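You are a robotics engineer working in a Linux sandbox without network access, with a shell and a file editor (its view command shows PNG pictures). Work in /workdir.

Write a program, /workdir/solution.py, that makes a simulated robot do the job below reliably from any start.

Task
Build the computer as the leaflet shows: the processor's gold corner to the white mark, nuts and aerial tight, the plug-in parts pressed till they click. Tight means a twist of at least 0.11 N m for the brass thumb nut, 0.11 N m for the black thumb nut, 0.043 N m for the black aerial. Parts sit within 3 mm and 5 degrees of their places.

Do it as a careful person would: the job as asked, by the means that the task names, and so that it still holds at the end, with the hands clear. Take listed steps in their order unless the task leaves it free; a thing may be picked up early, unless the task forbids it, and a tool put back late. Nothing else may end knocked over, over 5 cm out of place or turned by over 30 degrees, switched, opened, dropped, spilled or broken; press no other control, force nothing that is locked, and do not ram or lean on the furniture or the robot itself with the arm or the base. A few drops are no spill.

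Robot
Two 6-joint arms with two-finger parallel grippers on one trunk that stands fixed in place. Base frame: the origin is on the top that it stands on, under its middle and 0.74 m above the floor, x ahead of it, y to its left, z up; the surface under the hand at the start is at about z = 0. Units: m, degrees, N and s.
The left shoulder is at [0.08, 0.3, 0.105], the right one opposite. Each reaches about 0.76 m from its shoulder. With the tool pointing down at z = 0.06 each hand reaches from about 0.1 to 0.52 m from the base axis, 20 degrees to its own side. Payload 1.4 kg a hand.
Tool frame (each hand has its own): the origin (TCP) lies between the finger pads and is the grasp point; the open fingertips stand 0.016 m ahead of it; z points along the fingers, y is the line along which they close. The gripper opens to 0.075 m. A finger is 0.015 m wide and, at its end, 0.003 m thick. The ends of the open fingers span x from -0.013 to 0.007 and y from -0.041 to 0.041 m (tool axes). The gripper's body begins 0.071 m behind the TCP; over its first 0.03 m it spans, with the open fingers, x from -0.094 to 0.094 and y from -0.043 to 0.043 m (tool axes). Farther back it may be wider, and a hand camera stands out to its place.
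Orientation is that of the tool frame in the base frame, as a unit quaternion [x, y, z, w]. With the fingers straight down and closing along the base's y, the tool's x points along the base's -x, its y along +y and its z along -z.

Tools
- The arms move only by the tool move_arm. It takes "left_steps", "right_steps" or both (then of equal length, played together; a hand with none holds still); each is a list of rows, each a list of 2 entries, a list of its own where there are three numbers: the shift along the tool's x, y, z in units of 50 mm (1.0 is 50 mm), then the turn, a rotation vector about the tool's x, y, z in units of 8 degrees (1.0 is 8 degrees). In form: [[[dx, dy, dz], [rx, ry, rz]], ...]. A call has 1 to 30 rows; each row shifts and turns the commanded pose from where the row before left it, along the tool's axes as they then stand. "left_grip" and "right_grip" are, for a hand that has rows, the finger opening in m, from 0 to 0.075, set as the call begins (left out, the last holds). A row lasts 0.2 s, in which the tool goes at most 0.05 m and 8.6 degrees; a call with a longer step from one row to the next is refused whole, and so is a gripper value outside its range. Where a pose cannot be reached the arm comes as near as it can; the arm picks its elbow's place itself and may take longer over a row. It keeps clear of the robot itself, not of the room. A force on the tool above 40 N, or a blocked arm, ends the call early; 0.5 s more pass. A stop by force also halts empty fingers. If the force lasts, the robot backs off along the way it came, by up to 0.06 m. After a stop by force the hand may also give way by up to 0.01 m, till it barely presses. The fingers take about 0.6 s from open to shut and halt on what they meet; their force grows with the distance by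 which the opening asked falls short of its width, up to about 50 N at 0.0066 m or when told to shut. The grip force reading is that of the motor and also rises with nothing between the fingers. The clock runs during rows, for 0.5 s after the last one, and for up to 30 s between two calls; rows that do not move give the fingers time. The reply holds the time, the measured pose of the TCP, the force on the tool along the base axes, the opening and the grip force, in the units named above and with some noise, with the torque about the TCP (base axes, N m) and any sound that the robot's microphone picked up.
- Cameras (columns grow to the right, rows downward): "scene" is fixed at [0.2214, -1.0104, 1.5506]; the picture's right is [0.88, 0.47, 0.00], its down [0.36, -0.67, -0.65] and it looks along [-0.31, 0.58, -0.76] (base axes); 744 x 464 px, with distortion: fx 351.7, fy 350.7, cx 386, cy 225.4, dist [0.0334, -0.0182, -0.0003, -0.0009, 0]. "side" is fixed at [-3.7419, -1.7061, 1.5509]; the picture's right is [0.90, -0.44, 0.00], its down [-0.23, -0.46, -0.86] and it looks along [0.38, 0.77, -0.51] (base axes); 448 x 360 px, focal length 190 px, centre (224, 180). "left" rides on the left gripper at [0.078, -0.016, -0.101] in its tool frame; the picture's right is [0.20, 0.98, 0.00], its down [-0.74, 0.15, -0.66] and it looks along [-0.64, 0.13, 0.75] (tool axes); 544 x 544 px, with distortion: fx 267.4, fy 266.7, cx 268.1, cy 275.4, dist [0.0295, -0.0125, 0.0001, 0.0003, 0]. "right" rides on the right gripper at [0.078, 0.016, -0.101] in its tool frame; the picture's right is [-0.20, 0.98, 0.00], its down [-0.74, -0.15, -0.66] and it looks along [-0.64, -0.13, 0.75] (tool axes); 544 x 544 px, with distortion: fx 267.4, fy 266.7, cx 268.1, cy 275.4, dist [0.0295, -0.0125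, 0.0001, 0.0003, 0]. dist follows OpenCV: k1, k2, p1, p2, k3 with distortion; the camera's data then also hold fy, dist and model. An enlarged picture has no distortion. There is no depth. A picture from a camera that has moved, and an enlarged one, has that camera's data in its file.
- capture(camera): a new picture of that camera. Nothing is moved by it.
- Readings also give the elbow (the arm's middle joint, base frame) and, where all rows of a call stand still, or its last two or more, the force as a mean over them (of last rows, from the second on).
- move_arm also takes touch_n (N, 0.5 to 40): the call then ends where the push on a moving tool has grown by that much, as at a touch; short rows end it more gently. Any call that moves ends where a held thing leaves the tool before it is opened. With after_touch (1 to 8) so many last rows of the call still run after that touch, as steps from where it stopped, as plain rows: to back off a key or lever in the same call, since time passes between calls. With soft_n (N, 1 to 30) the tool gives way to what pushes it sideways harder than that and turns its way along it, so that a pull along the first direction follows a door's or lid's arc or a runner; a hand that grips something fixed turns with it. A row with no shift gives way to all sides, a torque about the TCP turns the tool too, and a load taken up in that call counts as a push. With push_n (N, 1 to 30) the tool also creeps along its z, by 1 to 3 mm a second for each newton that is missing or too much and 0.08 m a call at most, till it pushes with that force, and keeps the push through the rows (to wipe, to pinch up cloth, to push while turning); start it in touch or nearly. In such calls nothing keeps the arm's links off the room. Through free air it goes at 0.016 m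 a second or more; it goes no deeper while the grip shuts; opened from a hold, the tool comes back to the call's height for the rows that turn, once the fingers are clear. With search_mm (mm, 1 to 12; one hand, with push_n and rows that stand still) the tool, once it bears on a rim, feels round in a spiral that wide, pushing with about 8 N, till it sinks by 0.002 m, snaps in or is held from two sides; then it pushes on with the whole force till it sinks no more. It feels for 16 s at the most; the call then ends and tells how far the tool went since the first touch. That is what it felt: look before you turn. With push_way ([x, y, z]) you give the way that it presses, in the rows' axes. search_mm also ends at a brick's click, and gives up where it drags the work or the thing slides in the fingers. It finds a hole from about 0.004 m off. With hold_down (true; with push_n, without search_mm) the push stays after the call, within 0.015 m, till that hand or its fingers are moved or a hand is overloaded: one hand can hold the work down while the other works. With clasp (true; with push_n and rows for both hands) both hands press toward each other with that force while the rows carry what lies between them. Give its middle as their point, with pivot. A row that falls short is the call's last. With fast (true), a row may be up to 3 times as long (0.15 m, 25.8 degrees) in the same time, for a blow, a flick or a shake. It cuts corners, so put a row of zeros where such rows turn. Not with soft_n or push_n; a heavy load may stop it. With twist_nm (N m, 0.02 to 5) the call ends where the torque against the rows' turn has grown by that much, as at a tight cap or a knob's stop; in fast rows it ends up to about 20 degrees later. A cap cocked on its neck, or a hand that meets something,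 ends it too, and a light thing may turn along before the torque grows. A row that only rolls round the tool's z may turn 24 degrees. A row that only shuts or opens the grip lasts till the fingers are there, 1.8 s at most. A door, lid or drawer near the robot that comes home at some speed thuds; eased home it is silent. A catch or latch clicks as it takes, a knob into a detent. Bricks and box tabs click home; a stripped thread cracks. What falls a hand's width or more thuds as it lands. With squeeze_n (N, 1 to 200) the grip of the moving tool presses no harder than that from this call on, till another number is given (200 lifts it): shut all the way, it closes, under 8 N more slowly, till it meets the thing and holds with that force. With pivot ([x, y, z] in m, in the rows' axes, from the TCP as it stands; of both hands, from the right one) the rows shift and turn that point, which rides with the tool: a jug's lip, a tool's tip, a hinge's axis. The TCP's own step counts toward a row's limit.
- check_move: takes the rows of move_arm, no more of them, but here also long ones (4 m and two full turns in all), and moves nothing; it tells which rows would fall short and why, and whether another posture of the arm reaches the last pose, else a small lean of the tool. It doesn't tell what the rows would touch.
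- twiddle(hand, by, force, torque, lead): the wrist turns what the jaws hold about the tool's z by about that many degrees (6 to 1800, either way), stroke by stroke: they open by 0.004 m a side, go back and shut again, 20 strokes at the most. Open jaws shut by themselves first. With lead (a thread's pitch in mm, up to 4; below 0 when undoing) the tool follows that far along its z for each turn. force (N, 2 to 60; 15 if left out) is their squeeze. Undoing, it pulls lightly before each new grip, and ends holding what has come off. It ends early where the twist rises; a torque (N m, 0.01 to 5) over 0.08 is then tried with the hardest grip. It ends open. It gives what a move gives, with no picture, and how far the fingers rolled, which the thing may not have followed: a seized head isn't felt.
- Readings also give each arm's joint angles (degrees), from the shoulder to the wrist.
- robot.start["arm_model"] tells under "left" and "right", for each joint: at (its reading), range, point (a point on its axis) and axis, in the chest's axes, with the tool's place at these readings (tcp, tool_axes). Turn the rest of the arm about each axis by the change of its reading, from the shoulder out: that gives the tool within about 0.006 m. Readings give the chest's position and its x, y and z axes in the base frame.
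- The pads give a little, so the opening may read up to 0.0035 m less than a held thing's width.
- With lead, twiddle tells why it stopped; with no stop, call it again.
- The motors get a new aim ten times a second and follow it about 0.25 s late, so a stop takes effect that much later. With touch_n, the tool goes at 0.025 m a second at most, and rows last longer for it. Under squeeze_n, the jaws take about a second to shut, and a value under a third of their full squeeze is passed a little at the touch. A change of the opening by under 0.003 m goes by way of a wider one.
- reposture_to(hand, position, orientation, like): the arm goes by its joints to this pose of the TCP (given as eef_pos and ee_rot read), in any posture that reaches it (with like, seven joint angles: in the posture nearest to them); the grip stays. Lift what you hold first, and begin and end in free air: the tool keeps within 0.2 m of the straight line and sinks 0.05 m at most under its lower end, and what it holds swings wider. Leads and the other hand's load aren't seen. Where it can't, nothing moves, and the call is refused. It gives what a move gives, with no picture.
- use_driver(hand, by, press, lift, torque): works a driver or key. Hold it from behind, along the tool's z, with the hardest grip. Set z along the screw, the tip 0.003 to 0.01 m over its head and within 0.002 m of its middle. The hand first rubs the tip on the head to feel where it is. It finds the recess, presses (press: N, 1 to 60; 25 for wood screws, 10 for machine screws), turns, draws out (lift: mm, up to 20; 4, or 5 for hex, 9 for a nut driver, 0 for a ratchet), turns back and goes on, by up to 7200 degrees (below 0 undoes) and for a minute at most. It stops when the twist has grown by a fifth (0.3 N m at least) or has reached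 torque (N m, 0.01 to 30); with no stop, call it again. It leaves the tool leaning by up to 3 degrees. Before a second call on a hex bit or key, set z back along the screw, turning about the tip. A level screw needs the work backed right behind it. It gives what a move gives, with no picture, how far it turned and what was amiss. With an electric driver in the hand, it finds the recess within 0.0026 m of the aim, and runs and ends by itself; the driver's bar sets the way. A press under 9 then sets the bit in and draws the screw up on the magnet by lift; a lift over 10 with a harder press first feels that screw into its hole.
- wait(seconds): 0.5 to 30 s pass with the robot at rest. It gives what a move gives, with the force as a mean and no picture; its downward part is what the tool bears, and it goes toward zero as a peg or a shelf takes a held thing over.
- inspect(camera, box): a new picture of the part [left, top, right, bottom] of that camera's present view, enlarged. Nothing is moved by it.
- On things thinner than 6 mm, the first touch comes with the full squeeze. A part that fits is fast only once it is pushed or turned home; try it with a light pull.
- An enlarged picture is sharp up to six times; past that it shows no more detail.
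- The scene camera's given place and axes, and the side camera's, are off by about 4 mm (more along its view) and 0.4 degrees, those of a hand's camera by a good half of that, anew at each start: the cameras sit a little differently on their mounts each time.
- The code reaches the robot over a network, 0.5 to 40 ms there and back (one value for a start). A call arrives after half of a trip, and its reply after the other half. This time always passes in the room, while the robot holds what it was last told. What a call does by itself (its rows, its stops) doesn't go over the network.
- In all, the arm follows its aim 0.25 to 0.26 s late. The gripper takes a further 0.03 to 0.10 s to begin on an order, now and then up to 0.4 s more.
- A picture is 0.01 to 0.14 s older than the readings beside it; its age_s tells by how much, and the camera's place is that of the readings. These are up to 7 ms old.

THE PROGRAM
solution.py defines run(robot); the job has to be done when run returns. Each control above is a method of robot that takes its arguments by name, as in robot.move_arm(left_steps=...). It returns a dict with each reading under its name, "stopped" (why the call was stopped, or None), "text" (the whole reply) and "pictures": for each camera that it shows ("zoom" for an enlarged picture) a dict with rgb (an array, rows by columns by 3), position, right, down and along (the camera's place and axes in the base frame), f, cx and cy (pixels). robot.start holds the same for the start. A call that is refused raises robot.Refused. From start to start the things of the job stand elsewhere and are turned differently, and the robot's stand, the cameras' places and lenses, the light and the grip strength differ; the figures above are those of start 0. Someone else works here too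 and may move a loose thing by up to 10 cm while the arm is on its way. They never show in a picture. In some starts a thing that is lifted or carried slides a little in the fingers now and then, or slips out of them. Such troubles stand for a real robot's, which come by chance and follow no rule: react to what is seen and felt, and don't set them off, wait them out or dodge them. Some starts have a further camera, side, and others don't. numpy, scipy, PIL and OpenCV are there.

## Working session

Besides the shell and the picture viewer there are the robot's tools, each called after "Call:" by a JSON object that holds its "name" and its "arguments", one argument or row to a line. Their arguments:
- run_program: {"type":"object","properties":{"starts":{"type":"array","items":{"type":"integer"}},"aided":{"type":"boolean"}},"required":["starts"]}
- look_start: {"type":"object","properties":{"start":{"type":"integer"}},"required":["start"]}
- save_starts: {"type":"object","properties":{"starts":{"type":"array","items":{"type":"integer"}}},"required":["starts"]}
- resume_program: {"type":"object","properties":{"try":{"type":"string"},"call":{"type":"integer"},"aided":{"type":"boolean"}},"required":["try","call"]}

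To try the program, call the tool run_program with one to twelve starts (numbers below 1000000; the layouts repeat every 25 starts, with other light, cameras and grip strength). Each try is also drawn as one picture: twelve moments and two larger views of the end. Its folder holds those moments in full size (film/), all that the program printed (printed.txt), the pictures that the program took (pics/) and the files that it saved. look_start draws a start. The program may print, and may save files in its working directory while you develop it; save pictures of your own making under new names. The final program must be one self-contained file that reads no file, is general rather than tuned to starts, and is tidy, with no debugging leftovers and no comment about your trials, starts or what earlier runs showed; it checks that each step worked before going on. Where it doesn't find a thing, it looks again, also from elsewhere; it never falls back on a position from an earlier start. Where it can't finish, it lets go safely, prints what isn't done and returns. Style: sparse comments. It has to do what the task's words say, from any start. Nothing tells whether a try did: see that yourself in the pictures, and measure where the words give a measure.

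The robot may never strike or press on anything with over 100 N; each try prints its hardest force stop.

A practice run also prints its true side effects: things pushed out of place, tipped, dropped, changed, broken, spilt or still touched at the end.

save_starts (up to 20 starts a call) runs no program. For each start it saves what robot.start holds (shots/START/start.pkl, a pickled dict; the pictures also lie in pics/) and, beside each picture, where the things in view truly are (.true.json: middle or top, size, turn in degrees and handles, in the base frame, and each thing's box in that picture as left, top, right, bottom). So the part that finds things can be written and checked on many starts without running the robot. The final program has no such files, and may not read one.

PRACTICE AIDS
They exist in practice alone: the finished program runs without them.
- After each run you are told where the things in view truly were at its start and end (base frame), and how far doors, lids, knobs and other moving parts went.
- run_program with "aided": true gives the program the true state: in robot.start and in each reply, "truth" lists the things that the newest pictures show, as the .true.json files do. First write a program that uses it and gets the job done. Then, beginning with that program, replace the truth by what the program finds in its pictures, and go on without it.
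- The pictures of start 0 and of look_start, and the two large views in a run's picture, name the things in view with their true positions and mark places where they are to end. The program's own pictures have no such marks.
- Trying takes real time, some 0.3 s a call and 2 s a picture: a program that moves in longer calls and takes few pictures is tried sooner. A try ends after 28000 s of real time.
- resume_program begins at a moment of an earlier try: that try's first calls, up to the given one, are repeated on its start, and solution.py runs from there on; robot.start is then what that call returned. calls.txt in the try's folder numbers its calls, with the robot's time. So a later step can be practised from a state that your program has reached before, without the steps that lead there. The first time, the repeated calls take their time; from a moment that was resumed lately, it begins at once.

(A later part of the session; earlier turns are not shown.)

View /workdir/tmp/a.png

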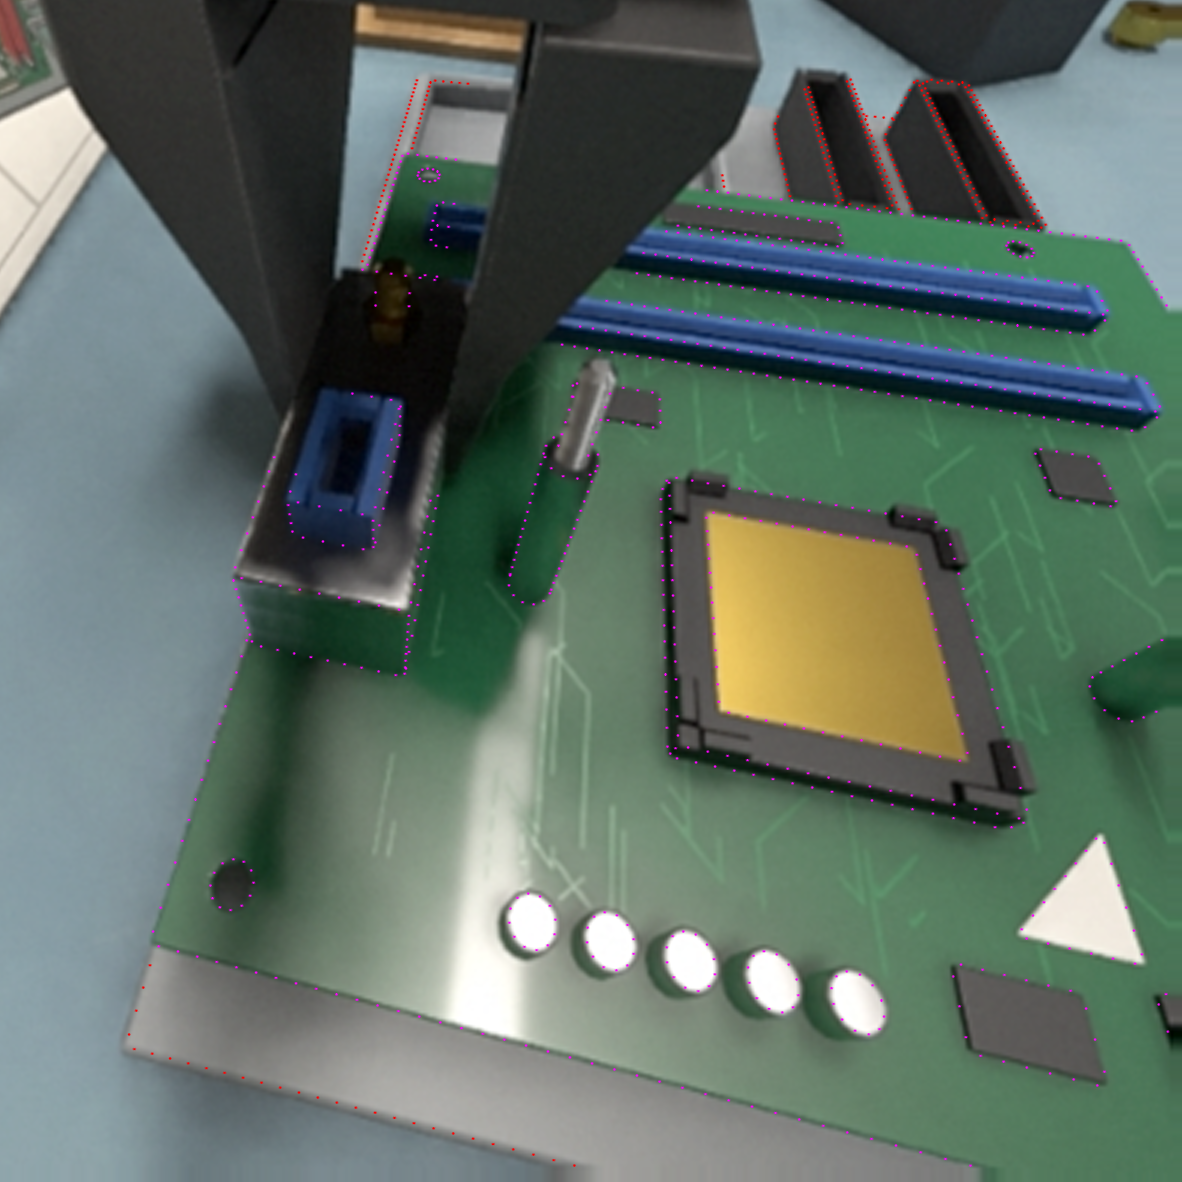

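```bash
cd /workdir && ls -la . src dev runs && wc -l src/*.py dev/*.py
```

```text
.:
total 104
drwxr-xr-x  9 agent agent  4096 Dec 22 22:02 .
drwxr-xr-x 22 root  root   4096 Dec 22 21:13 ..
drwxr-xr-x  2 agent agent  4096 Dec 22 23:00 dev
drwxr-xr-x  2 agent agent  4096 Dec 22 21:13 pics
-rwxr-xr-x  1 agent agent   181 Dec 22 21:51 py
drwxr-xr-x 25 agent agent  4096 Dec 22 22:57 runs
drwxr-xr-x 27 agent agent  4096 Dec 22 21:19 shots
-rw-r--r--  1 agent agent 61098 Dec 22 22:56 solution.py
drwxr-xr-x  2 agent agent  4096 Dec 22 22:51 src
drwxr-xr-x  3 agent agent  4096 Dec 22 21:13 start0
drwxr-xr-x  2 agent agent  4096 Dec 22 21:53 tmp

dev:
total 116
drwxr-xr-x 2 agent agent  4096 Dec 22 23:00 .
drwxr-xr-x 9 agent agent  4096 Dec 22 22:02 ..
-rw-r--r-- 1 agent agent   335 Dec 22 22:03 _e.py
-rw-r--r-- 1 agent agent  1608 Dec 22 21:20 base0.py
-rw-r--r-- 1 agent agent  6001 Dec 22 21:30 base1.py
-rw-r--r-- 1 agent agent  1220 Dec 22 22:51 build.py
-rw-r--r-- 1 agent agent   824 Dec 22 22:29 cover.py
-rw-r--r-- 1 agent agent  2091 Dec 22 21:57 errfit.py
-rw-r--r-- 1 agent agent  2467 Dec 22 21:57 errfit2.py
-rw-r--r-- 1 agent agent  3669 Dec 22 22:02 errfit3.py
-rw-r--r-- 1 agent agent  1887 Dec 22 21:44 g_board.py
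-rw-r--r-- 1 agent agent  1885 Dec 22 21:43 g_finger.py
-rw-r--r-- 1 agent agent  1686 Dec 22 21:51 g_frame.py
-rw-r--r-- 1 agent agent  1760 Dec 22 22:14 g_parts.py
-rw-r--r-- 1 agent agent  2368 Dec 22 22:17 g_stand.py
-rw-r--r-- 1 agent agent  1457 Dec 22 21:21 kin0.py
-rw-r--r-- 1 agent agent  4101 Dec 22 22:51 logger.py
-rw-r--r-- 1 agent agent   946 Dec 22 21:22 mont.py
-rw-r--r-- 1 agent agent  1265 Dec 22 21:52 obs.py
-rw-r--r-- 1 agent agent   428 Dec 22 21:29 t1.py
-rw-r--r-- 1 agent agent  1201 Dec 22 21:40 t2.py
-rw-r--r-- 1 agent agent   691 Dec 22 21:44 t3.py
-rw-r--r-- 1 agent agent   529 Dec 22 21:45 t4.py
-rw-r--r-- 1 agent agent   991 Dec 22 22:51 t_survey.py
-rw-r--r-- 1 agent agent 12181 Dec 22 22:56 u.py

runs:
total 100
drwxr-xr-x 25 agent agent 4096 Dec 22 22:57 .
drwxr-xr-x  9 agent agent 4096 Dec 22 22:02 ..
drwxr-xr-x  3 agent agent 4096 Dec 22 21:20 003_start4
drwxr-xr-x  4 agent agent 4096 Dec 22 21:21 004_start0
drwxr-xr-x  4 agent agent 4096 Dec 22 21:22 005_start0
drwxr-xr-x  4 agent agent 4096 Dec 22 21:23 006_start0
drwxr-xr-x  4 agent agent 4096 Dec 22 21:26 007_start0
drwxr-xr-x  4 agent agent 4096 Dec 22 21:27 007_start1
drwxr-xr-x  4 agent agent 4096 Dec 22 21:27 007_start2
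drwxr-xr-x  4 agent agent 4096 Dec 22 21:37 008_start1
drwxr-xr-x  4 agent agent 4096 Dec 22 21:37 008_start20
drwxr-xr-x  4 agent agent 4096 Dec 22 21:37 008_start4
drwxr-xr-x  4 agent agent 4096 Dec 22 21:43 009_start1
drwxr-xr-x  4 agent agent 4096 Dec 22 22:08 010_start1
drwxr-xr-x  4 agent agent 4096 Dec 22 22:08 010_start4
drwxr-xr-x  4 agent agent 4096 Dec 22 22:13 011_start1
drwxr-xr-x  4 agent agent 4096 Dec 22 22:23 012_start1
drwxr-xr-x  4 agent agent 4096 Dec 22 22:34 013_start0
drwxr-xr-x  4 agent agent 4096 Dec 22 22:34 013_start2
drwxr-xr-x  4 agent agent 4096 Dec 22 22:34 013_start3
drwxr-xr-x  4 agent agent 4096 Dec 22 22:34 013_start5
drwxr-xr-x  4 agent agent 4096 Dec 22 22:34 013_start6
drwxr-xr-x  4 agent agent 4096 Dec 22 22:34 013_start7
drwxr-xr-x  4 agent agent 4096 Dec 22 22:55 014_start0
drwxr-xr-x  4 agent agent 4096 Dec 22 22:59 015_start0

src:
total 84
drwxr-xr-x 2 agent agent  4096 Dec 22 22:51 .
drwxr-xr-x 9 agent agent  4096 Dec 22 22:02 ..
-rw-r--r-- 1 agent agent  2297 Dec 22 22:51 a_geo.py
-rw-r--r-- 1 agent agent  6436 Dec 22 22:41 b_shape.py
-rw-r--r-- 1 agent agent  5922 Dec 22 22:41 c_things.py
-rw-r--r-- 1 agent agent 12524 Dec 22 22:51 d_vision.py
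-rw-r--r-- 1 agent agent  5760 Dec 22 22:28 e_chain.py
-rw-r--r-- 1 agent agent 10112 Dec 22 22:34 f_arm.py
-rw-r--r-- 1 agent agent  6021 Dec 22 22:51 g_scene.py
-rw-r--r-- 1 agent agent  6390 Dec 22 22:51 h_work.py
-rw-r--r-- 1 agent agent   489 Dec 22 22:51 j_job.py
    84 src/a_geo.py
   148 src/b_shape.py
   140 src/c_things.py
   216 src/d_vision.py
   120 src/e_chain.py
   193 src/f_arm.py
   112 src/g_scene.py
   125 src/h_work.py
    17 src/j_job.py
     4 dev/_e.py
    30 dev/base0.py
   109 dev/base1.py
    22 dev/build.py
    12 dev/cover.py
    34 dev/errfit.py
    40 dev/errfit2.py
    50 dev/errfit3.py
    29 dev/g_board.py
    30 dev/g_finger.py
    26 dev/g_frame.py
    36 dev/g_parts.py
    33 dev/g_stand.py
    30 dev/kin0.py
    72 dev/logger.py
    18 dev/mont.py
    17 dev/obs.py
     9 dev/t1.py
    18 dev/t2.py
    12 dev/t3.py
    11 dev/t4.py
    12 dev/t_survey.py
   205 dev/u.py
  2014 total
```

```bash
cd /workdir && cat src/a_geo.py src/b_shape.py src/c_things.py
```

```text
"""Builds the spare PC of the leaflet with two arms, guided by the hand cameras."""
import cv2
import numpy as np
from scipy.spatial.transform import Rotation

MM = 0.001
DEG = np.pi / 180
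UP = np.array([0.0, 0.0, 1.0])
DOWN = np.diag([-1.0, 1.0, -1.0])
PINCH = np.array([0.0, 0.0, 0.008])


# ---------------------------------------------------------------- poses

def rot(vector):
    return cv2.Rodrigues(np.asarray(vector, float))[0]


def rotvec(matrix):
    return Rotation.from_matrix(matrix[:3, :3]).as_rotvec()


def pose(position=(0, 0, 0), rotation=None):
    result = np.eye(4)
    result[:3, 3] = position
    if rotation is not None:
        result[:3, :3] = rotation
    return result


def at(x=0.0, y=0.0, z=0.0, yaw=0.0):
    """A pose from millimetres and degrees."""
    return pose(np.array([x, y, z]) * MM, rot(UP * yaw * DEG))


def raised(t, height):
    return at(z=height) @ t


def hand_pose(x, y, z, yaw, lean=0.0):
    """The tool with the middle of its fingertips at x, y, z, leaning its camera's side down."""
    return at(x, y, z, yaw) @ pose(rotation=rot([0, -lean * DEG, 0]) @ DOWN) @ pose(-PINCH)


def inv(t):
    return pose(-t[:3, :3].T @ t[:3, 3], t[:3, :3].T)


def apply(t, points):
    return np.asarray(points) @ t[:3, :3].T + t[:3, 3]


def nudged(t, twist):
    """The pose t, shifted and turned in its own axes."""
    return t @ pose(twist[:3], rot(twist[3:]))


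def twist_between(a, b):
    step = inv(a) @ b
    return np.r_[step[:3, 3], rotvec(step)]


def yaw_of(t):
    return np.arctan2(-t[0, 1], t[1, 1]) / DEG


def wrap(angle, period=360.0):
    return (angle + period / 2) % period - period / 2


def unit(v):
    return v / np.maximum(np.linalg.norm(v, axis=-1, keepdims=True), 1e-12)


def spread(x, y, z, roll, pitch, yaw):
    """The information matrix of a pose known to so many millimetres and degrees."""
    return np.diag(np.r_[np.array([x, y, z]) * MM, np.array([roll, pitch, yaw]) * DEG] ** -2.0)


def about(centre, place, info):
    """An information matrix that is given in the pose centre's axes, for a thing at place."""
    turn, shift = (inv(centre) @ place)[:3, :3], (inv(centre) @ place)[:3, 3]
    carried = np.block([[turn, np.cross(shift, turn.T).T], [np.zeros((3, 3)), turn]])
    return carried.T @ info @ carried


# ---------------------------------------------------------------- shapes

class Shape:
    """Edges and solids of a rigid thing, given in millimetres in its own frame."""

    def __init__(self, spacing=2.0):
        self.spacing = spacing
        self.points = np.zeros((0, 3))
        self.tangents = np.zeros((0, 3))
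        self.radii = np.zeros(0)
        self.boxes = []
        self.rods = []
        self.paint = []

    def add(self, points, tangents, radii=0.0):
        self.points = np.vstack([self.points, points * MM])
        self.tangents = np.vstack([self.tangents, np.broadcast_to(unit(tangents), points.shape)])
        self.radii = np.r_[self.radii, np.broadcast_to(radii, len(points)) * MM]
        return self

    def fractions(self, length):
        count = max(2, int(length / self.spacing + 0.37))
        return (np.arange(count) + 0.5) / count

    def line(self, a, b):
        a, b = np.array(a, float), np.array(b, float)
        return self.add(a + np.outer(self.fractions(np.linalg.norm(b - a)), b - a), b - a)

    def loop(self, corners):
        for a, b in zip(corners, corners[1:] + corners[:1]):
            self.line(a, b)
        return self

    def rect(self, x, y, dx, dy, z):
        return self.loop([(x + i * dx / 2, y + j * dy / 2, z) for i, j in ((-1, -1), (1, -1), (1, 1), (-1, 1))])

    def circle(self, x, y, radius, z):
        angle = 2 * np.pi * self.fractions(max(2 * np.pi * radius, 12 * self.spacing))
        c, s = np.cos(angle), np.sin(angle)
        return self.add(np.c_[x + radius * c, y + radius * s, z + 0 * c], np.c_[-s, c, 0 * c])

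    def solid(self, x, y, dx, dy, z0, z1):
        self.boxes.append(np.array([[x - dx / 2, y - dy / 2, z0], [x + dx / 2, y + dy / 2, z1]]) * MM)
        return self

    def cage(self, x, y, dx, dy, z0, z1):
        self.rect(x, y, dx, dy, z0).rect(x, y, dx, dy, z1)
        if z1 - z0 > 3:
            for cx in (x - dx / 2, x + dx / 2):
                for cy in (y - dy / 2, y + dy / 2):
                    self.line((cx, cy, z0), (cx, cy, z1))
        return self

    def box(self, *extent):
        return self.cage(*extent).solid(*extent)

    def well(self, x, y, dx, dy, wall, z0, z1):
        """Four walls round an opening of dx by dy."""
        self.cage(x, y, dx + 2 * wall, dy + 2 * wall, z0, z1).rect(x, y, dx, dy, z1)
        for side in (-0.5, 0.5):
            self.solid(x + side * (dx + wall), y, wall, dy + 2 * wall, z0, z1)
            self.solid(x, y + side * (dy + wall), dx + 2 * wall, wall, z0, z1)
        return self

    def flanks(self, x, y, r0, r1, z0, z1):
        part = self.fractions(z1 - z0)
        for side in (-1, 1):
            self.add(np.c_[x + 0 * part, y + 0 * part, z0 + (z1 - z0) * part], UP, side * (r0 + (r1 - r0) * part))
        self.rods.append(np.array([x, y, min(r0, r1), z0, z1]) * MM)
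        return self

    def rod(self, x, y, radius, z0, z1):
        return self.flanks(x, y, radius, radius, z0, z1).circle(x, y, radius, z0).circle(x, y, radius, z1)

    def painted(self, colour, x, y, dx, dy, z):
        """A level patch that is warm in colour (yellow to red), plain or dark."""
        grid = np.mgrid[-0.5:0.5:5j, -0.5:0.5:5j].reshape(2, -1).T * (dx, dy) + (x, y)
        self.paint.append((colour, np.c_[grid, np.full(len(grid), z)] * MM))
        return self

    def edges(self, eye):
        """Edge points as seen from eye, where the flanks of round things are outlines."""
        flat = (eye - self.points) * [1, 1, 0]
        toward = unit(flat)
        sine = np.clip(self.radii / np.maximum(np.linalg.norm(flat, axis=1), 1e-9), -1, 1)[:, None]
        return self.points + self.radii[:, None] * (toward * sine + np.cross(UP, toward) * np.sqrt(1 - sine ** 2))

    def hides(self, eye, points, margin):
        """Which points lie behind the solids, these being grown by margin."""
        ray = points - eye
        ray[np.abs(ray) < 1e-9] = 1e-9
        hidden = np.zeros(len(points), bool)
        for low, high in self.boxes:
            a, b = (low - margin - eye) / ray, (high + margin - eye) / ray
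            hidden |= np.minimum(a, b).max(1).clip(0) < np.minimum(np.maximum(a, b).min(1), 1)
        length = (ray[:, :2] ** 2).sum(1)
        for x, y, radius, z0, z1 in self.rods:
            start = eye[:2] - (x, y)
            middle = -(ray[:, :2] @ start) / length
            half = np.sqrt(np.maximum(middle ** 2 - (start @ start - (radius + margin) ** 2) / length, 0))
            a, b = (z0 - margin - eye[2]) / ray[:, 2], (z1 + margin - eye[2]) / ray[:, 2]
            hidden |= np.maximum(middle - half, np.minimum(a, b)).clip(0) < np.minimum(middle + half, np.maximum(a, b)).clip(None, 1)
        return hidden

    def distance(self, points):
        """How far the nearest of the points is from the solids."""
        nearest = 1.0
        for low, high in self.boxes:
            nearest = min(nearest, gap(np.maximum(low - points, points - high)))
        for x, y, radius, z0, z1 in self.rods:
            aside = np.hypot(points[:, 0] - x, points[:, 1] - y) - radius
            nearest = min(nearest, gap(np.c_[aside, np.maximum(z0 - points[:, 2], points[:, 2] - z1)]))
        return nearest


def gap(outside):
    return float((np.linalg.norm(outside.clip(0), axis=1) + outside.max(1).clip(None, 0)).min())


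class Thing:
    """A rigid thing that rests on its base: another thing, a hand, or with None the table."""

    def __init__(self, name, shape, height=0.0, weight=0.0, base=None, local=None):
        self.name, self.shape, self.height, self.weight = name, shape, height, weight
        self.base, self.local = base, local

    @property
    def place(self):
        if self.base is None:
            return self.local
        return None if self.base.place is None else self.base.place @ self.local

    def put(self, place, base=None):
        self.base, self.local = base, place if base is None else inv(base.place) @ place


def clearance(points, things):
    """The gap in millimetres between the points and the things, up to 30."""
    nearest = 30 * MM
    for thing in things:
        local = apply(inv(thing.place), points)
        low, high = thing.shape.points.min(0), thing.shape.points.max(0)
        local = local[np.all((local > low - nearest) & (local < high + nearest), axis=1)]
        if len(local):
            nearest = min(nearest, max(thing.shape.distance(local), 0))
    return nearest / MM


# ---------------------------------------------------------------- the things

def finger_shape(opening):
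    """The outline of the fingers as their own camera sees it, in the tool frame."""
    shape = Shape(1.5)
    for side in (-1, 1):
        for chain in (((6.8, 2.67, 15.25), (7.33, 7.32, -13), (8.4, 19.44, -45)),
                      ((6.8, 0.25, 15.25), (-5.96, 0.25, 14.9), (-26.74, 0.25, -13), (-43.1, 1.73, -30))):
            corners = [(x, side * (opening / MM / 2 + y), z) for x, y, z in chain]
            for a, b in zip(corners, corners[1:]):
                shape.line(a, b)
    return shape


def finger_blocks(opening):
    """Convex pieces of both fingers, each as its eight corners in the tool frame."""
    sections = ((15.5, -6, 7, 2.8), (-13, -27, 7.5, 7.5), (-45, -58, 9, 20), (-70, -82, 10, 30))
    rings = [[np.array([(x, side * (opening / MM / 2 + y), z) for x in (back, front) for y in (0, thick)]) * MM
              for z, back, front, thick in sections] for side in (-1, 1)]
    return [np.vstack(pair) for ring in rings for pair in zip(ring, ring[1:])]


def hand_points(opening):
    """Points all over the hand and its camera, in the tool frame."""
    def fill(corners, counts):
        weights = [np.c_[1 - part, part] for part in map(lambda n: np.linspace(0, 1, n), counts)]
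        return np.einsum("ai,bj,ck,ijkd->abcd", *weights, corners.reshape(2, 2, 2, 3)).reshape(-1, 3)

    points = [fill(block, (10, 7, 2)) for block in finger_blocks(opening)]
    for xs, ys, zs in (((-45, 12), (-45, 45), (-71, -100)), ((-90, -45), (-30, 30), (-71, -130)),
                       ((72, 100), (-30, 30), (-97, -125))):
        points.append(fill(np.array([(x, y, z) for x in xs for y in ys for z in zs]) * MM, (7, 9, 3)))
    return np.vstack(points)


BOARD_HOLES = ((-77, 77), (77, -77), (77, 77), (-60, -77))


def fixture_shape():
    """The robot's own pole and shoulders."""
    return Shape(20).rod(0, 0, 52, 0, 500).rod(60, 300, 42, 0, 150).rod(60, -300, 42, 0, 150)


def frame_shape():
    shape = Shape(3).rect(0, 0, 200, 300, 0).solid(0, 0, 199, 299, -6, -0.3).painted("plain", 0, 50, 100, 100, 0)
    for x in (-80, -42):
        shape.well(x, -98, 13.3, 73.8, 1.45, 0, 23.3)
    shape.cage(42, -98, 100.6, 60.6, 0, 10.5)
    for side in (-1, 1):
        shape.solid(42 + side * 49.3, -98, 2, 60.6, 0, 10.5).solid(42, -98 + side * 29.3, 100.6, 2, 0, 10.5)
    shape.spacing = 1.5
    for (x, y), top in zip(BOARD_HOLES, (25, 25, 16, 16)):
        shape.rod(x, y + 55, 4.3, 0, 9.5).flanks(x, y + 55, 1.9, 1.9, 9.5, top)
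    return shape


def board_shape():
    shape = Shape(2.5).rect(0, 0, 170, 170, 0).solid(0, 0, 170, 170, -1.6, 0)
    for x, y in BOARD_HOLES:
        shape.circle(x, y, 2.75, 0)
    for x, y, dx, dy in ((-40, 71, 12, 12), (-18, 71, 14, 8), (-50, -12, 10, 10), (30, -12, 16, 8), (0, -73, 40, 8)):
        shape.rect(x, y, dx + 0.5, dy + 0.5, 0.6)
    shape.loop([(-34.2, 62.2, 0), (-19.7, 62.2, 0), (-34.2, 47.7, 0)])
    shape.box(0, 28, 43.8, 43.8, 0, 5.3).rect(0, 28, 32.3, 32.3, 5.4).painted("warm", 0, 28, 26, 26, 5.4)
    for x in (-43, 43):
        shape.rod(x, 28, 3.4, 0, 37).flanks(x, 28, 1.9, 1.9, 37, 52)
    for y in (-30, -55):
        shape.box(3.2, y, 138, 8.4, 0, 6)
    shape.box(-76, 8, 8.35, 46.8, 0, 9.15).box(72, 16, 23.7, 61.4, 0, 23.5).box(72, 30, 11.2, 18.7, 23.5, 32.8)
    for k in range(5):
        shape.circle(4 + 9 * k, 74, 2.73, 7.5)
    return shape.flanks(72, -2, 2.75, 2.75, 27, 33)


def processor_shape():
    shape = Shape(1.2).rect(0, 0, 38, 38, 0.9).solid(0, 0, 38, 38, 0, 0.9).rect(0, 0, 35.2, 35.2, 4).solid(0, 0, 35.2, 35.2, 0, 4)
    shape.line((-2.4, 17.6, 4), (-17.6, 2.4, 4))
    return shape.painted("warm", -13.5, 13.5, 5, 5, 4).painted("plain", 5, -5, 20, 20, 4)


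def sink_shape():
    shape = Shape(1.5).box(0, 0, 56, 56, 0, 30).painted("plain", 0, 0, 50, 50, 30)
    for x in (-1, 1):
        shape.rect(x * 40.5, 0, 24.8, 21.3, 30).solid(x * 40.5, 0, 24.8, 21.3, 28, 30).circle(x * 43, 0, 2.95, 30)
        for y in (-1, 1):
            shape.flanks(x * 23.5, y * 23.5, 1.7, 1.7, 32, 38)
    return shape


def fan_shape():
    shape = Shape(1.5).box(0, 0, 55.7, 55.7, 0, 15).circle(0, 0, 26, 15).circle(0, 0, 10.4, 15)
    for x in (-23.4, 23.4):
        shape.circle(x, -23.4, 2.2, 15).circle(x, 23.4, 2.2, 15)
    return shape.painted("plain", 0, 0, 50, 50, 15)


def supply_shape():
    shape = Shape(2).box(0, 0, 94.5, 54.5, 0, 45).rect(-26, 0, 29, 42.5, 45)
    return shape.circle(20.1, 0, 21.15, 45).circle(20.1, 0, 21.75, 45).painted("warm", -26, 0, 22, 34, 45).painted("plain", 20, 0, 40, 40, 45)


def nut_shape(colour):
    shape = Shape(0.8).rod(0, 0, 10.6, 5, 15).circle(0, 0, 2.3, 15)
    return shape.painted(colour, 0, 0, 12, 12, 15)


def stand_shape():
    shape = Shape(2.5).rect(0, 0, 170, 170, 8).solid(0, 0, 170, 170, 0, 8).painted("warm", -79, 0, 5, 156, 8)
    for y in (66, 30):
        shape.well(0, y, 135, 8.5, 3.56, 8, 26.4)
    for x in (24, 66):
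        shape.well(x, -38, 11.6, 72.1, 3.56, 8, 24.4)
    return shape.well(-64, -12, 6.6, 13.9, 3.56, 8, 16.5).well(-16, -38, 3, 42, 3.56, 8, 16.6)


def memory_shape():
    return Shape(1.5).box(0, 0, 128, 6.2, 6, 34)


def disk_shape():
    shape = Shape(2).box(0, 0, 9.65, 70, 0, 100).line((-4.83, -27, 71.4), (-4.83, 27, 71.4))
    return shape.loop([(-4.83, -27, 41.4), (-4.83, 27, 41.4), (-4.83, 27, 91.4), (-4.83, -27, 91.4)])


def card_shape():
    shape = Shape(2).box(0, 0, 1.6, 92, 10, 62).box(-4.85, 0, 8.1, 34, 28, 60)
    return shape.box(-7.25, 38, 12.9, 20, 22, 38).box(-7.25, 38, 12.9, 20, 42, 58)


def stick_shape():
    return Shape(1).box(0, 0, 7.6, 17, 12.2, 51.7).box(0, 0, 4.5, 12, 0, 12.2)


def aerial_shape():
    shape = Shape(1.5).rod(0, 0, 7.2, 0, 18)
    for k in range(4):
        shape.flanks(0, 0, 6.6 - 0.71 * k, 5.89 - 0.71 * k, 18 + 19.25 * k, 37.25 + 19.25 * k)
    return shape
```

```bash
cd /workdir && cat src/d_vision.py src/e_chain.py
```

```text
# ---------------------------------------------------------------- vision

class View:
    """One picture, freed of distortion, with the camera's pose."""

    def __init__(self, picture, camera):
        self.camera, self.arm, self.joints = camera, None, None
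        self.focal = np.array([picture["f"], picture.get("fy", picture["f"])], float)
        self.centre = np.array([picture["cx"], picture["cy"]], float)
        self.rgb = np.ascontiguousarray(picture["rgb"])
        if "dist" in picture:
            matrix = np.array([[self.focal[0], 0, self.centre[0]], [0, self.focal[1], self.centre[1]], [0, 0, 1]])
            maps = cv2.initUndistortRectifyMap(matrix, np.asarray(picture["dist"], float), None, matrix,
                                               self.rgb.shape[1::-1], cv2.CV_32FC1)
            self.rgb = cv2.remap(self.rgb, *maps, cv2.INTER_CUBIC, borderMode=cv2.BORDER_REPLICATE)
        self.image = cv2.GaussianBlur(self.rgb.astype(np.float32), (0, 0), 0.7)
        self.clear = np.zeros(self.rgb.shape[:2], np.uint8)
        self.clear[4:-4, 4:-4] = 1

    def mask_hand(self, mount, opening):
        hand = np.zeros_like(self.clear)
        for block in finger_blocks(opening):
            cv2.fillConvexPoly(hand, cv2.convexHull(self.pixels(apply(inv(mount), block)).astype(np.int32)), 1)
        hand[max(0, int(self.centre[1] + 0.36 * self.focal[1])):] = 1
        size = 2 * int(3 + self.focal[0] / 200) + 1
        self.clear[cv2.dilate(hand, cv2.getStructuringElement(cv2.MORPH_ELLIPSE, (size, size))) > 0] = 0

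    def pixels(self, local):
        return local[..., :2] / np.maximum(local[..., 2:], 0.005) * self.focal + self.centre

    def project(self, points):
        return self.pixels(apply(inv(self.camera), points))

    def shows(self, pixels):
        x = np.clip(pixels[..., 0], 0, self.clear.shape[1] - 1).astype(int)
        y = np.clip(pixels[..., 1], 0, self.clear.shape[0] - 1).astype(int)
        return self.clear[y, x] > 0

    def on_level(self, pixels, height):
        """Where the pixels' rays meet a level plane."""
        pixels = np.atleast_2d(pixels)
        rays = np.c_[(pixels - self.centre) / self.focal, np.ones(len(pixels))] @ self.camera[:3, :3].T
        return self.camera[:3, 3] + rays * (height - self.camera[2, 3]) / np.minimum(rays[:, 2:], -1e-3)

    def outline(self, shape, place, others=()):
        """The shape's edge points that are in sight, with their tangents, in its own frame."""
        eye = (inv(place) @ self.camera)[:3, 3]
        points = shape.edges(eye)
        keep = np.flatnonzero(self.shows(self.project(apply(place, points))))
        keep = keep[~shape.hides(eye, points[keep], -0.04 * MM)]
        for other in others:
            into = inv(other.place) @ place
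            keep = keep[~other.shape.hides(apply(into, eye), apply(into, points[keep]), 0.4 * MM)]
        return points[keep], shape.tangents[keep]

    def detail(self, shape, place, others):
        """How wholly and how steeply the view shows a thing, from 0 to 1."""
        eye = (inv(place) @ self.camera)[:3, 3]
        facing = np.sum(~shape.hides(eye, shape.edges(eye), -0.04 * MM))
        return (len(self.outline(shape, place, others)[0]) / max(facing, 1)) ** 2 * unit(eye)[2]

    def normals(self, place, points, tangents):
        pixels = self.project(apply(place, points))
        along = unit(self.project(apply(place, points + tangents * 1e-4)) - pixels)
        return pixels, along[:, ::-1] * [-1, 1]

    def steps(self, pixels, normals, reach, count=5):
        """The strongest steps in colour along each normal: their offsets and weights."""
        offsets = np.arange(-reach - 2, reach + 3)
        grid = pixels[:, None] + offsets[:, None] * normals[:, None]
        along = (normals[:, ::-1] * [-1, 1])[:, None]
        profile = sum(cv2.remap(self.image, (grid + k * along).astype(np.float32), None, cv2.INTER_LINEAR,
                                borderMode=cv2.BORDER_REPLICATE) for k in (-3, -1.5, 0, 1.5, 3)) / 5
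        slope = np.linalg.norm(profile[:, 2:] - profile[:, :-2], axis=2)
        before, here, after = slope[:, :-2], slope[:, 1:-1], slope[:, 2:]
        contrast = here / (6 + 0.05 * profile[:, 2:-2].mean(2))
        weight = np.where((here > before) & (here >= after), np.clip(contrast - 0.6, 0, None), 0)
        weight = weight / (weight + 1) * here / (cv2.dilate(here, np.ones((1, 7))) + 1e-6)
        where = offsets[2:-2] + 0.5 * (before - after) / np.minimum(before + after - 2 * here, -1e-6)
        best = np.argsort(-weight, axis=1)[:, :count]
        weight = np.take_along_axis(weight, best, 1)
        return np.where(weight > 0, np.take_along_axis(where, best, 1), 0), weight

    def jacobian(self, place, points, normals):
        """How the edge points move along their normals as the thing is nudged."""
        into = inv(self.camera) @ place
        local = apply(into, points)
        flat = normals * self.focal / local[:, 2:]
        pull = np.c_[flat, -(flat * local[:, :2]).sum(1) / local[:, 2]] @ into[:3, :3]
        return np.c_[pull, np.cross(points, pull)]


class Fit:
    """A fitted pose with its information matrix; share of the edge points were found, merit more than by chance."""

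    def __init__(self, place, info=np.zeros((6, 6)), share=0.0, merit=0.0):
        self.place, self.info, self.share, self.merit, self.view = place, info, share, merit, None


def match(offsets, weights, moved, width):
    """Each edge point's likely offset among its candidates, and the trust in it."""
    likely = weights * np.exp(-0.5 * ((offsets - moved[:, None]) / width[:, None]) ** 2)
    total = likely.sum(1)
    return (likely * offsets).sum(1) / (total + 1e-12), total / (total + 0.15)


def fit_edges(views, shape, place, prior, reach, others=(), anchor=None):
    """Moves a shape from place onto the edges in the views, looking up to reach (mm) aside."""
    anchor = place if anchor is None else anchor
    for scale in (1.0, 0.4, 0.0):
        parts = []
        for view in views:
            points, tangents = view.outline(shape, place, others)
            if len(points) > 3:
                pixels, normals = view.normals(place, points, tangents)
                depth = np.median(apply(inv(view.camera) @ place, points)[:, 2])
                span = float(np.clip(scale * reach * MM * view.focal[0] / depth, 2.5, 60))
                parts.append((*view.steps(pixels, normals, int(span) + 2), view.jacobian(place, points, normals),
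                              np.full(len(points), span / 2)))
        if not parts:
            return Fit(place)
        offsets, weights, jacobian, widest = (np.concatenate(part) for part in zip(*parts))
        back, twist = twist_between(place, anchor), np.zeros(6)
        for shrink in 0.85 ** np.arange(10):
            aim, trust = match(offsets, weights, jacobian @ twist, np.maximum(widest * shrink, 0.8))
            info = (jacobian.T * trust) @ jacobian / 1.5 ** 2
            twist = np.linalg.solve(info + prior, jacobian.T @ (trust * aim) / 1.5 ** 2 + prior @ back)
        place = nudged(place, twist)
    found = [np.mean(match(offsets, weights, jacobian @ twist + aside, np.full(len(widest), 0.8))[1] > 0.4) for aside in (0, -3.2, 3.2)]
    return Fit(place, info, found[0], found[0] - 0.4 * (found[1] + found[2]))


def is_warm(colours):
    return colours[..., 0] > 1.3 * colours[..., 2] + 4


def colour_share(view, shape, place):
    """How much of the shape's worst patch has the colour that it should."""
    worst = 1.0
    for colour, points in shape.paint:
        pixels = view.project(apply(place, points))
        pixels = pixels[view.shows(pixels) & ~shape.hides((inv(place) @ view.camera)[:3, 3], points, -0.1 * MM)].astype(int)
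        seen = view.image[pixels[:, 1], pixels[:, 0]]
        bright = is_warm(seen) | (seen[:, 0] > 215)
        if len(seen):
            worst = min(worst, {"warm": bright, "plain": ~is_warm(seen), "dark": ~bright}[colour].mean())
    return worst


def evidence(views, height, corner, cell, size):
    """Maps of a level plane: the strength of edges in eight directions, then the warm colour."""
    maps = np.zeros((9, *size), np.float32)
    for view in views:
        into, drop = inv(view.camera), view.camera[2, 3] - height
        plane = np.c_[into[:3, 1] * cell / 2, into[:3, 0] * cell / 2, apply(into, np.r_[corner - cell / 4, height])]
        warp = np.array([[view.focal[0], 0, view.centre[0]], [0, view.focal[1], view.centre[1]], [0, 0, 1]]) @ plane
        blurred = cv2.GaussianBlur(view.image, (0, 0), 0.2 * cell * view.focal[0] / max(drop, 0.05))
        flat = cv2.warpPerspective(np.dstack([blurred, view.clear.astype(np.float32)]), warp, (2 * size[1], 2 * size[0]),
                                   flags=cv2.INTER_LINEAR | cv2.WARP_INVERSE_MAP)
        flat = cv2.resize(flat, size[::-1], interpolation=cv2.INTER_AREA)
        x, y = np.ogrid[:size[0], :size[1]]
        x, y = corner[0] + x * cell - view.camera[0, 3], corner[1] + y * cell - view.camera[1, 3]
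        steep = (np.hypot(x, y) < 1.8 * drop) & (x * view.camera[0, 2] + y * view.camera[1, 2] > drop * view.camera[2, 2])
        usable = cv2.erode(((flat[..., 3] > 0.99) & steep).astype(np.uint8), None)
        dx, dy = (cv2.Sobel(flat[..., :3], -1, *order, scale=0.25) for order in ((0, 1), (1, 0)))
        xx, yy, xy = (dx * dx).sum(2), (dy * dy).sum(2), (dx * dy).sum(2)
        strength = usable * np.clip(np.sqrt(xx + yy) / (6 + 0.05 * flat[..., :3].mean(2)) - 0.5, 0, 1) / (xx + yy + 1e-6)
        for k in range(8):
            facing = (yy - xx) * np.cos(k * np.pi / 4) - 2 * xy * np.sin(k * np.pi / 4)
            maps[k] = np.maximum(maps[k], strength * (1.6 * facing - 0.5 * (xx + yy)))
        maps[8] = np.maximum(maps[8], usable * is_warm(flat))
    maps = np.array([cv2.dilate(layer, None) * 0.7 + layer * 0.3 for layer in maps.clip(0, 1)])
    maps[:8] -= 0.7 * cv2.blur(maps[:8].mean(0), (15, 15))
    return maps


def candidates(views, shape, height, area, count, taken):
    """Upright poses in the area at which the shape agrees best with the views, and their grain in millimetres."""
    radius = np.linalg.norm(shape.points[:, :2], axis=1).max()
    cell = max(radius / 25, 1.2 * MM)
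    keep = np.flatnonzero((np.abs(shape.tangents[:, 2]) < 0.1) & ~shape.hides(9 * UP, shape.points, -0.01 * MM))
    keep = keep[np.unique(np.round(shape.points[keep] / cell / 2.5), axis=0, return_index=True)[1]]
    warm = np.vstack([np.zeros((0, 3))] + [patch[::3] for colour, patch in shape.paint if colour == "warm"])
    points = np.vstack([shape.points[keep], warm])
    angles = np.arctan2(shape.tangents[keep, 1], shape.tangents[keep, 0]) / DEG
    levels = np.round(points[:, 2] / cell)
    common = sorted(set(levels), key=lambda level: -np.sum(levels == level))[:2]
    chosen = np.flatnonzero(np.isin(levels, common))
    chosen = chosen[np.linspace(0, len(chosen) - 1, min(len(chosen), 100)).astype(int)]
    rim = int(radius / cell) + 2
    corner, inner = area[0] - rim * cell, np.ceil((area[1] - area[0]) / cell).astype(int)
    maps = {level: evidence(views, height + points[levels == level, 2].mean(), corner, cell, tuple(inner + 2 * rim))
            for level in common}
    free = np.ones(inner, np.float32)
    for thing in taken:
        cells = (apply(thing.place, thing.shape.points)[:, :2] - area[0]) / cell
        cv2.fillConvexPoly(free, cv2.convexHull(cells[:, ::-1].astype(np.int32)), 0)
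    peaks = []
    for yaw in range(0, 360 if radius > 15 * MM else 1, 5):
        cells = np.round(points @ rot(UP * yaw * DEG).T / cell).astype(int) + rim
        ways = np.r_[np.round((angles + yaw) / 22.5) % 8, np.full(len(warm), 8)].astype(int)
        score = np.zeros(inner, np.float32)
        for (i, j, _), way, level in zip(cells[chosen], ways[chosen], levels[chosen]):
            score += maps[level][way, i:i + inner[0], j:j + inner[1]]
        score *= free
        for _ in range(count):
            i, j = np.unravel_index(score.argmax(), score.shape)
            peaks.append((score[i, j], area[0] + np.array([i, j]) * cell, yaw))
            score[max(i - 5, 0):i + 6, max(j - 5, 0):j + 6] = 0
    best = []
    for _, spot, yaw in sorted(peaks, key=lambda peak: -peak[0]):
        if len(best) < count and all(np.linalg.norm(spot - other) > 4 * cell or abs(wrap(yaw - angle)) > 20 for other, angle in best):
            best.append((spot, yaw))
    return [at(*spot / MM, height / MM, yaw) for spot, yaw in best], cell / MM


# ---------------------------------------------------------------- kinematics

MOVING_JOINTS = [0, 1, 3, 4, 5, 6]
STIFFNESS = np.array([80.0, 80.0, 80.0, 10.0, 10.0, 10.0])


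class Chain:
    """One arm's joints, as the robot describes them."""

    def __init__(self, model, chest):
        self.home = np.array(model["at"])[MOVING_JOINTS] * DEG
        self.limits = np.array(model["range"])[MOVING_JOINTS] * DEG
        self.points = np.array(model["point"])[MOVING_JOINTS] + chest
        self.axes = unit(np.array(model["axis"])[MOVING_JOINTS])
        self.tool = pose(np.array(model["tcp"]) + chest, Rotation.from_matrix(np.array(model["tool_axes"]).T).as_matrix())

    def links(self, joints):
        """The tool's pose, and each joint's axis and point."""
        moved, axes, points = np.eye(4), [], []
        for axis, point, angle in zip(self.axes, self.points, joints - self.home):
            axes.append(moved[:3, :3] @ axis)
            points.append(apply(moved, point))
            turn = rot(axis * angle)
            moved = moved @ pose(point - turn @ point, turn)
        return moved @ self.tool, np.array(axes), np.array(points)

    def forward(self, joints):
        return self.links(joints)[0]

    def jacobian(self, joints):
        tool, axes, points = self.links(joints)
        return np.vstack([np.cross(axes, tool[:3, 3] - points).T, axes.T])

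    def inverse(self, target, seed=None):
        joints = self.home.copy() if seed is None else seed.copy()
        for _ in range(30):
            tool, axes, points = self.links(joints)
            error = np.r_[target[:3, 3] - tool[:3, 3], cv2.Rodrigues(target[:3, :3] @ tool[:3, :3].T)[0].ravel()]
            if np.abs(error).max() < 2e-5:
                return wrap(joints, 2 * np.pi)
            jacobian = np.vstack([np.cross(axes, tool[:3, 3] - points).T, axes.T])
            step = jacobian.T @ np.linalg.solve(jacobian @ jacobian.T + 1e-6 * np.eye(6), error)
            joints = joints + step * min(1, 0.3 / np.abs(step).max())
        return None

    def margin(self, joints):
        """Degrees to the nearest joint limit or to a stretched elbow."""
        return min((joints - self.limits[:, 0]).min(), (self.limits[:, 1] - joints).min(), (joints[2] - 26 * DEG) / 2) / DEG


class Calibration:
    """Learns from sights of still things how the true tool pose differs from the motors' readings."""

    DOUBT = np.r_[np.array([0.5, 0.5, 0.5, 1.8, 1.8, 1.8, 0.3, 0.3, 0.1, 0.2, 0.2]) * DEG, np.full(3, 1.5 * MM)]
    SAG = np.r_[np.array([0, 0.4, 0.3, -0.6, 0, 0, 0, -1.0, 0, 0, 0]) * DEG, np.zeros(3)]
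    PLAY = np.linalg.inv(spread(0.5, 0.5, 0.5, 0.17, 0.17, 0.17))

    def __init__(self, chain):
        self.chain = chain
        self.errors = self.SAG.copy()
        self.base = self.base_for(self.errors)
        self.marks = {}
        self.sights = []

    def base_for(self, errors):
        tilt = rot(errors[6:9])
        at_home = self.chain.forward(self.chain.home + errors[:6])[:3, 3]
        return pose(self.chain.tool[:3, 3] - tilt @ at_home + errors[11:], tilt)

    def flange(self):
        return pose(rotation=rot([*self.errors[9:11], 0]))

    def tool(self, joints):
        return self.base @ self.chain.forward(joints + self.errors[:6]) @ self.flange()

    def joints(self, tool, seed=None):
        found = self.chain.inverse(inv(self.base) @ tool @ inv(self.flange()), seed)
        return None if found is None else found - self.errors[:6]

    def add(self, name, place, prior, joints, seen, info):
        """Takes in that the thing near place was seen at this pose in the tool frame."""
        self.marks.setdefault(name, [place, place, prior])
        self.sights.append((name, joints, seen, np.linalg.inv(info + spread(20, 20, 20, 5, 5, 5))))
        for _ in range(2):
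            self.improve()

    def improve(self):
        count, names = len(self.errors), list(self.marks)
        normal, pull = np.zeros((count + 6 * len(names),) * 2), np.zeros(count + 6 * len(names))
        normal[:count, :count] = np.diag(self.DOUBT ** -2)
        pull[:count] = (self.SAG - self.errors) / self.DOUBT ** 2
        spans = {name: slice(count + 6 * k, count + 6 * k + 6) for k, name in enumerate(names)}
        for name, (place, anchor, prior) in self.marks.items():
            normal[spans[name], spans[name]] = prior
            pull[spans[name]] = prior @ twist_between(place, anchor)
        at_home = self.chain.jacobian(self.chain.home)[:3]
        for name, joints, seen, doubt in self.sights:
            place, tool = self.marks[name][0], self.tool(joints)
            measured = place @ inv(seen)
            miss = np.r_[measured[:3, 3] - tool[:3, 3], rotvec(measured[:3, :3] @ tool[:3, :3].T)]
            carried = np.block([[place[:3, :3], np.cross(place[:3, :3].T, tool[:3, 3] - place[:3, 3]).T],
                                [np.zeros((3, 3)), place[:3, :3]]])
            slope = np.zeros((6, len(pull)))
            slope[:, :6] = self.chain.jacobian(joints)
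            slope[:3, :6] -= at_home
            slope[:, 6:9] = np.vstack([np.cross(np.eye(3), tool[:3, 3] - self.chain.tool[:3, 3]).T, np.eye(3)])
            slope[3:, 9:11] = tool[:3, :2]
            slope[:3, 11:count] = np.eye(3)
            slope[:, spans[name]] = -carried
            weight = np.linalg.inv(carried @ doubt @ carried.T + self.PLAY)
            weight /= 1 + miss @ weight @ miss / 100
            normal += slope.T @ weight @ slope
            pull += slope.T @ weight @ miss
        step = np.linalg.solve(normal, pull)
        self.errors = self.errors + step[:count]
        self.base = self.base_for(self.errors)
        for name, mark in self.marks.items():
            mark[0] = nudged(mark[0], step[spans[name]])
```

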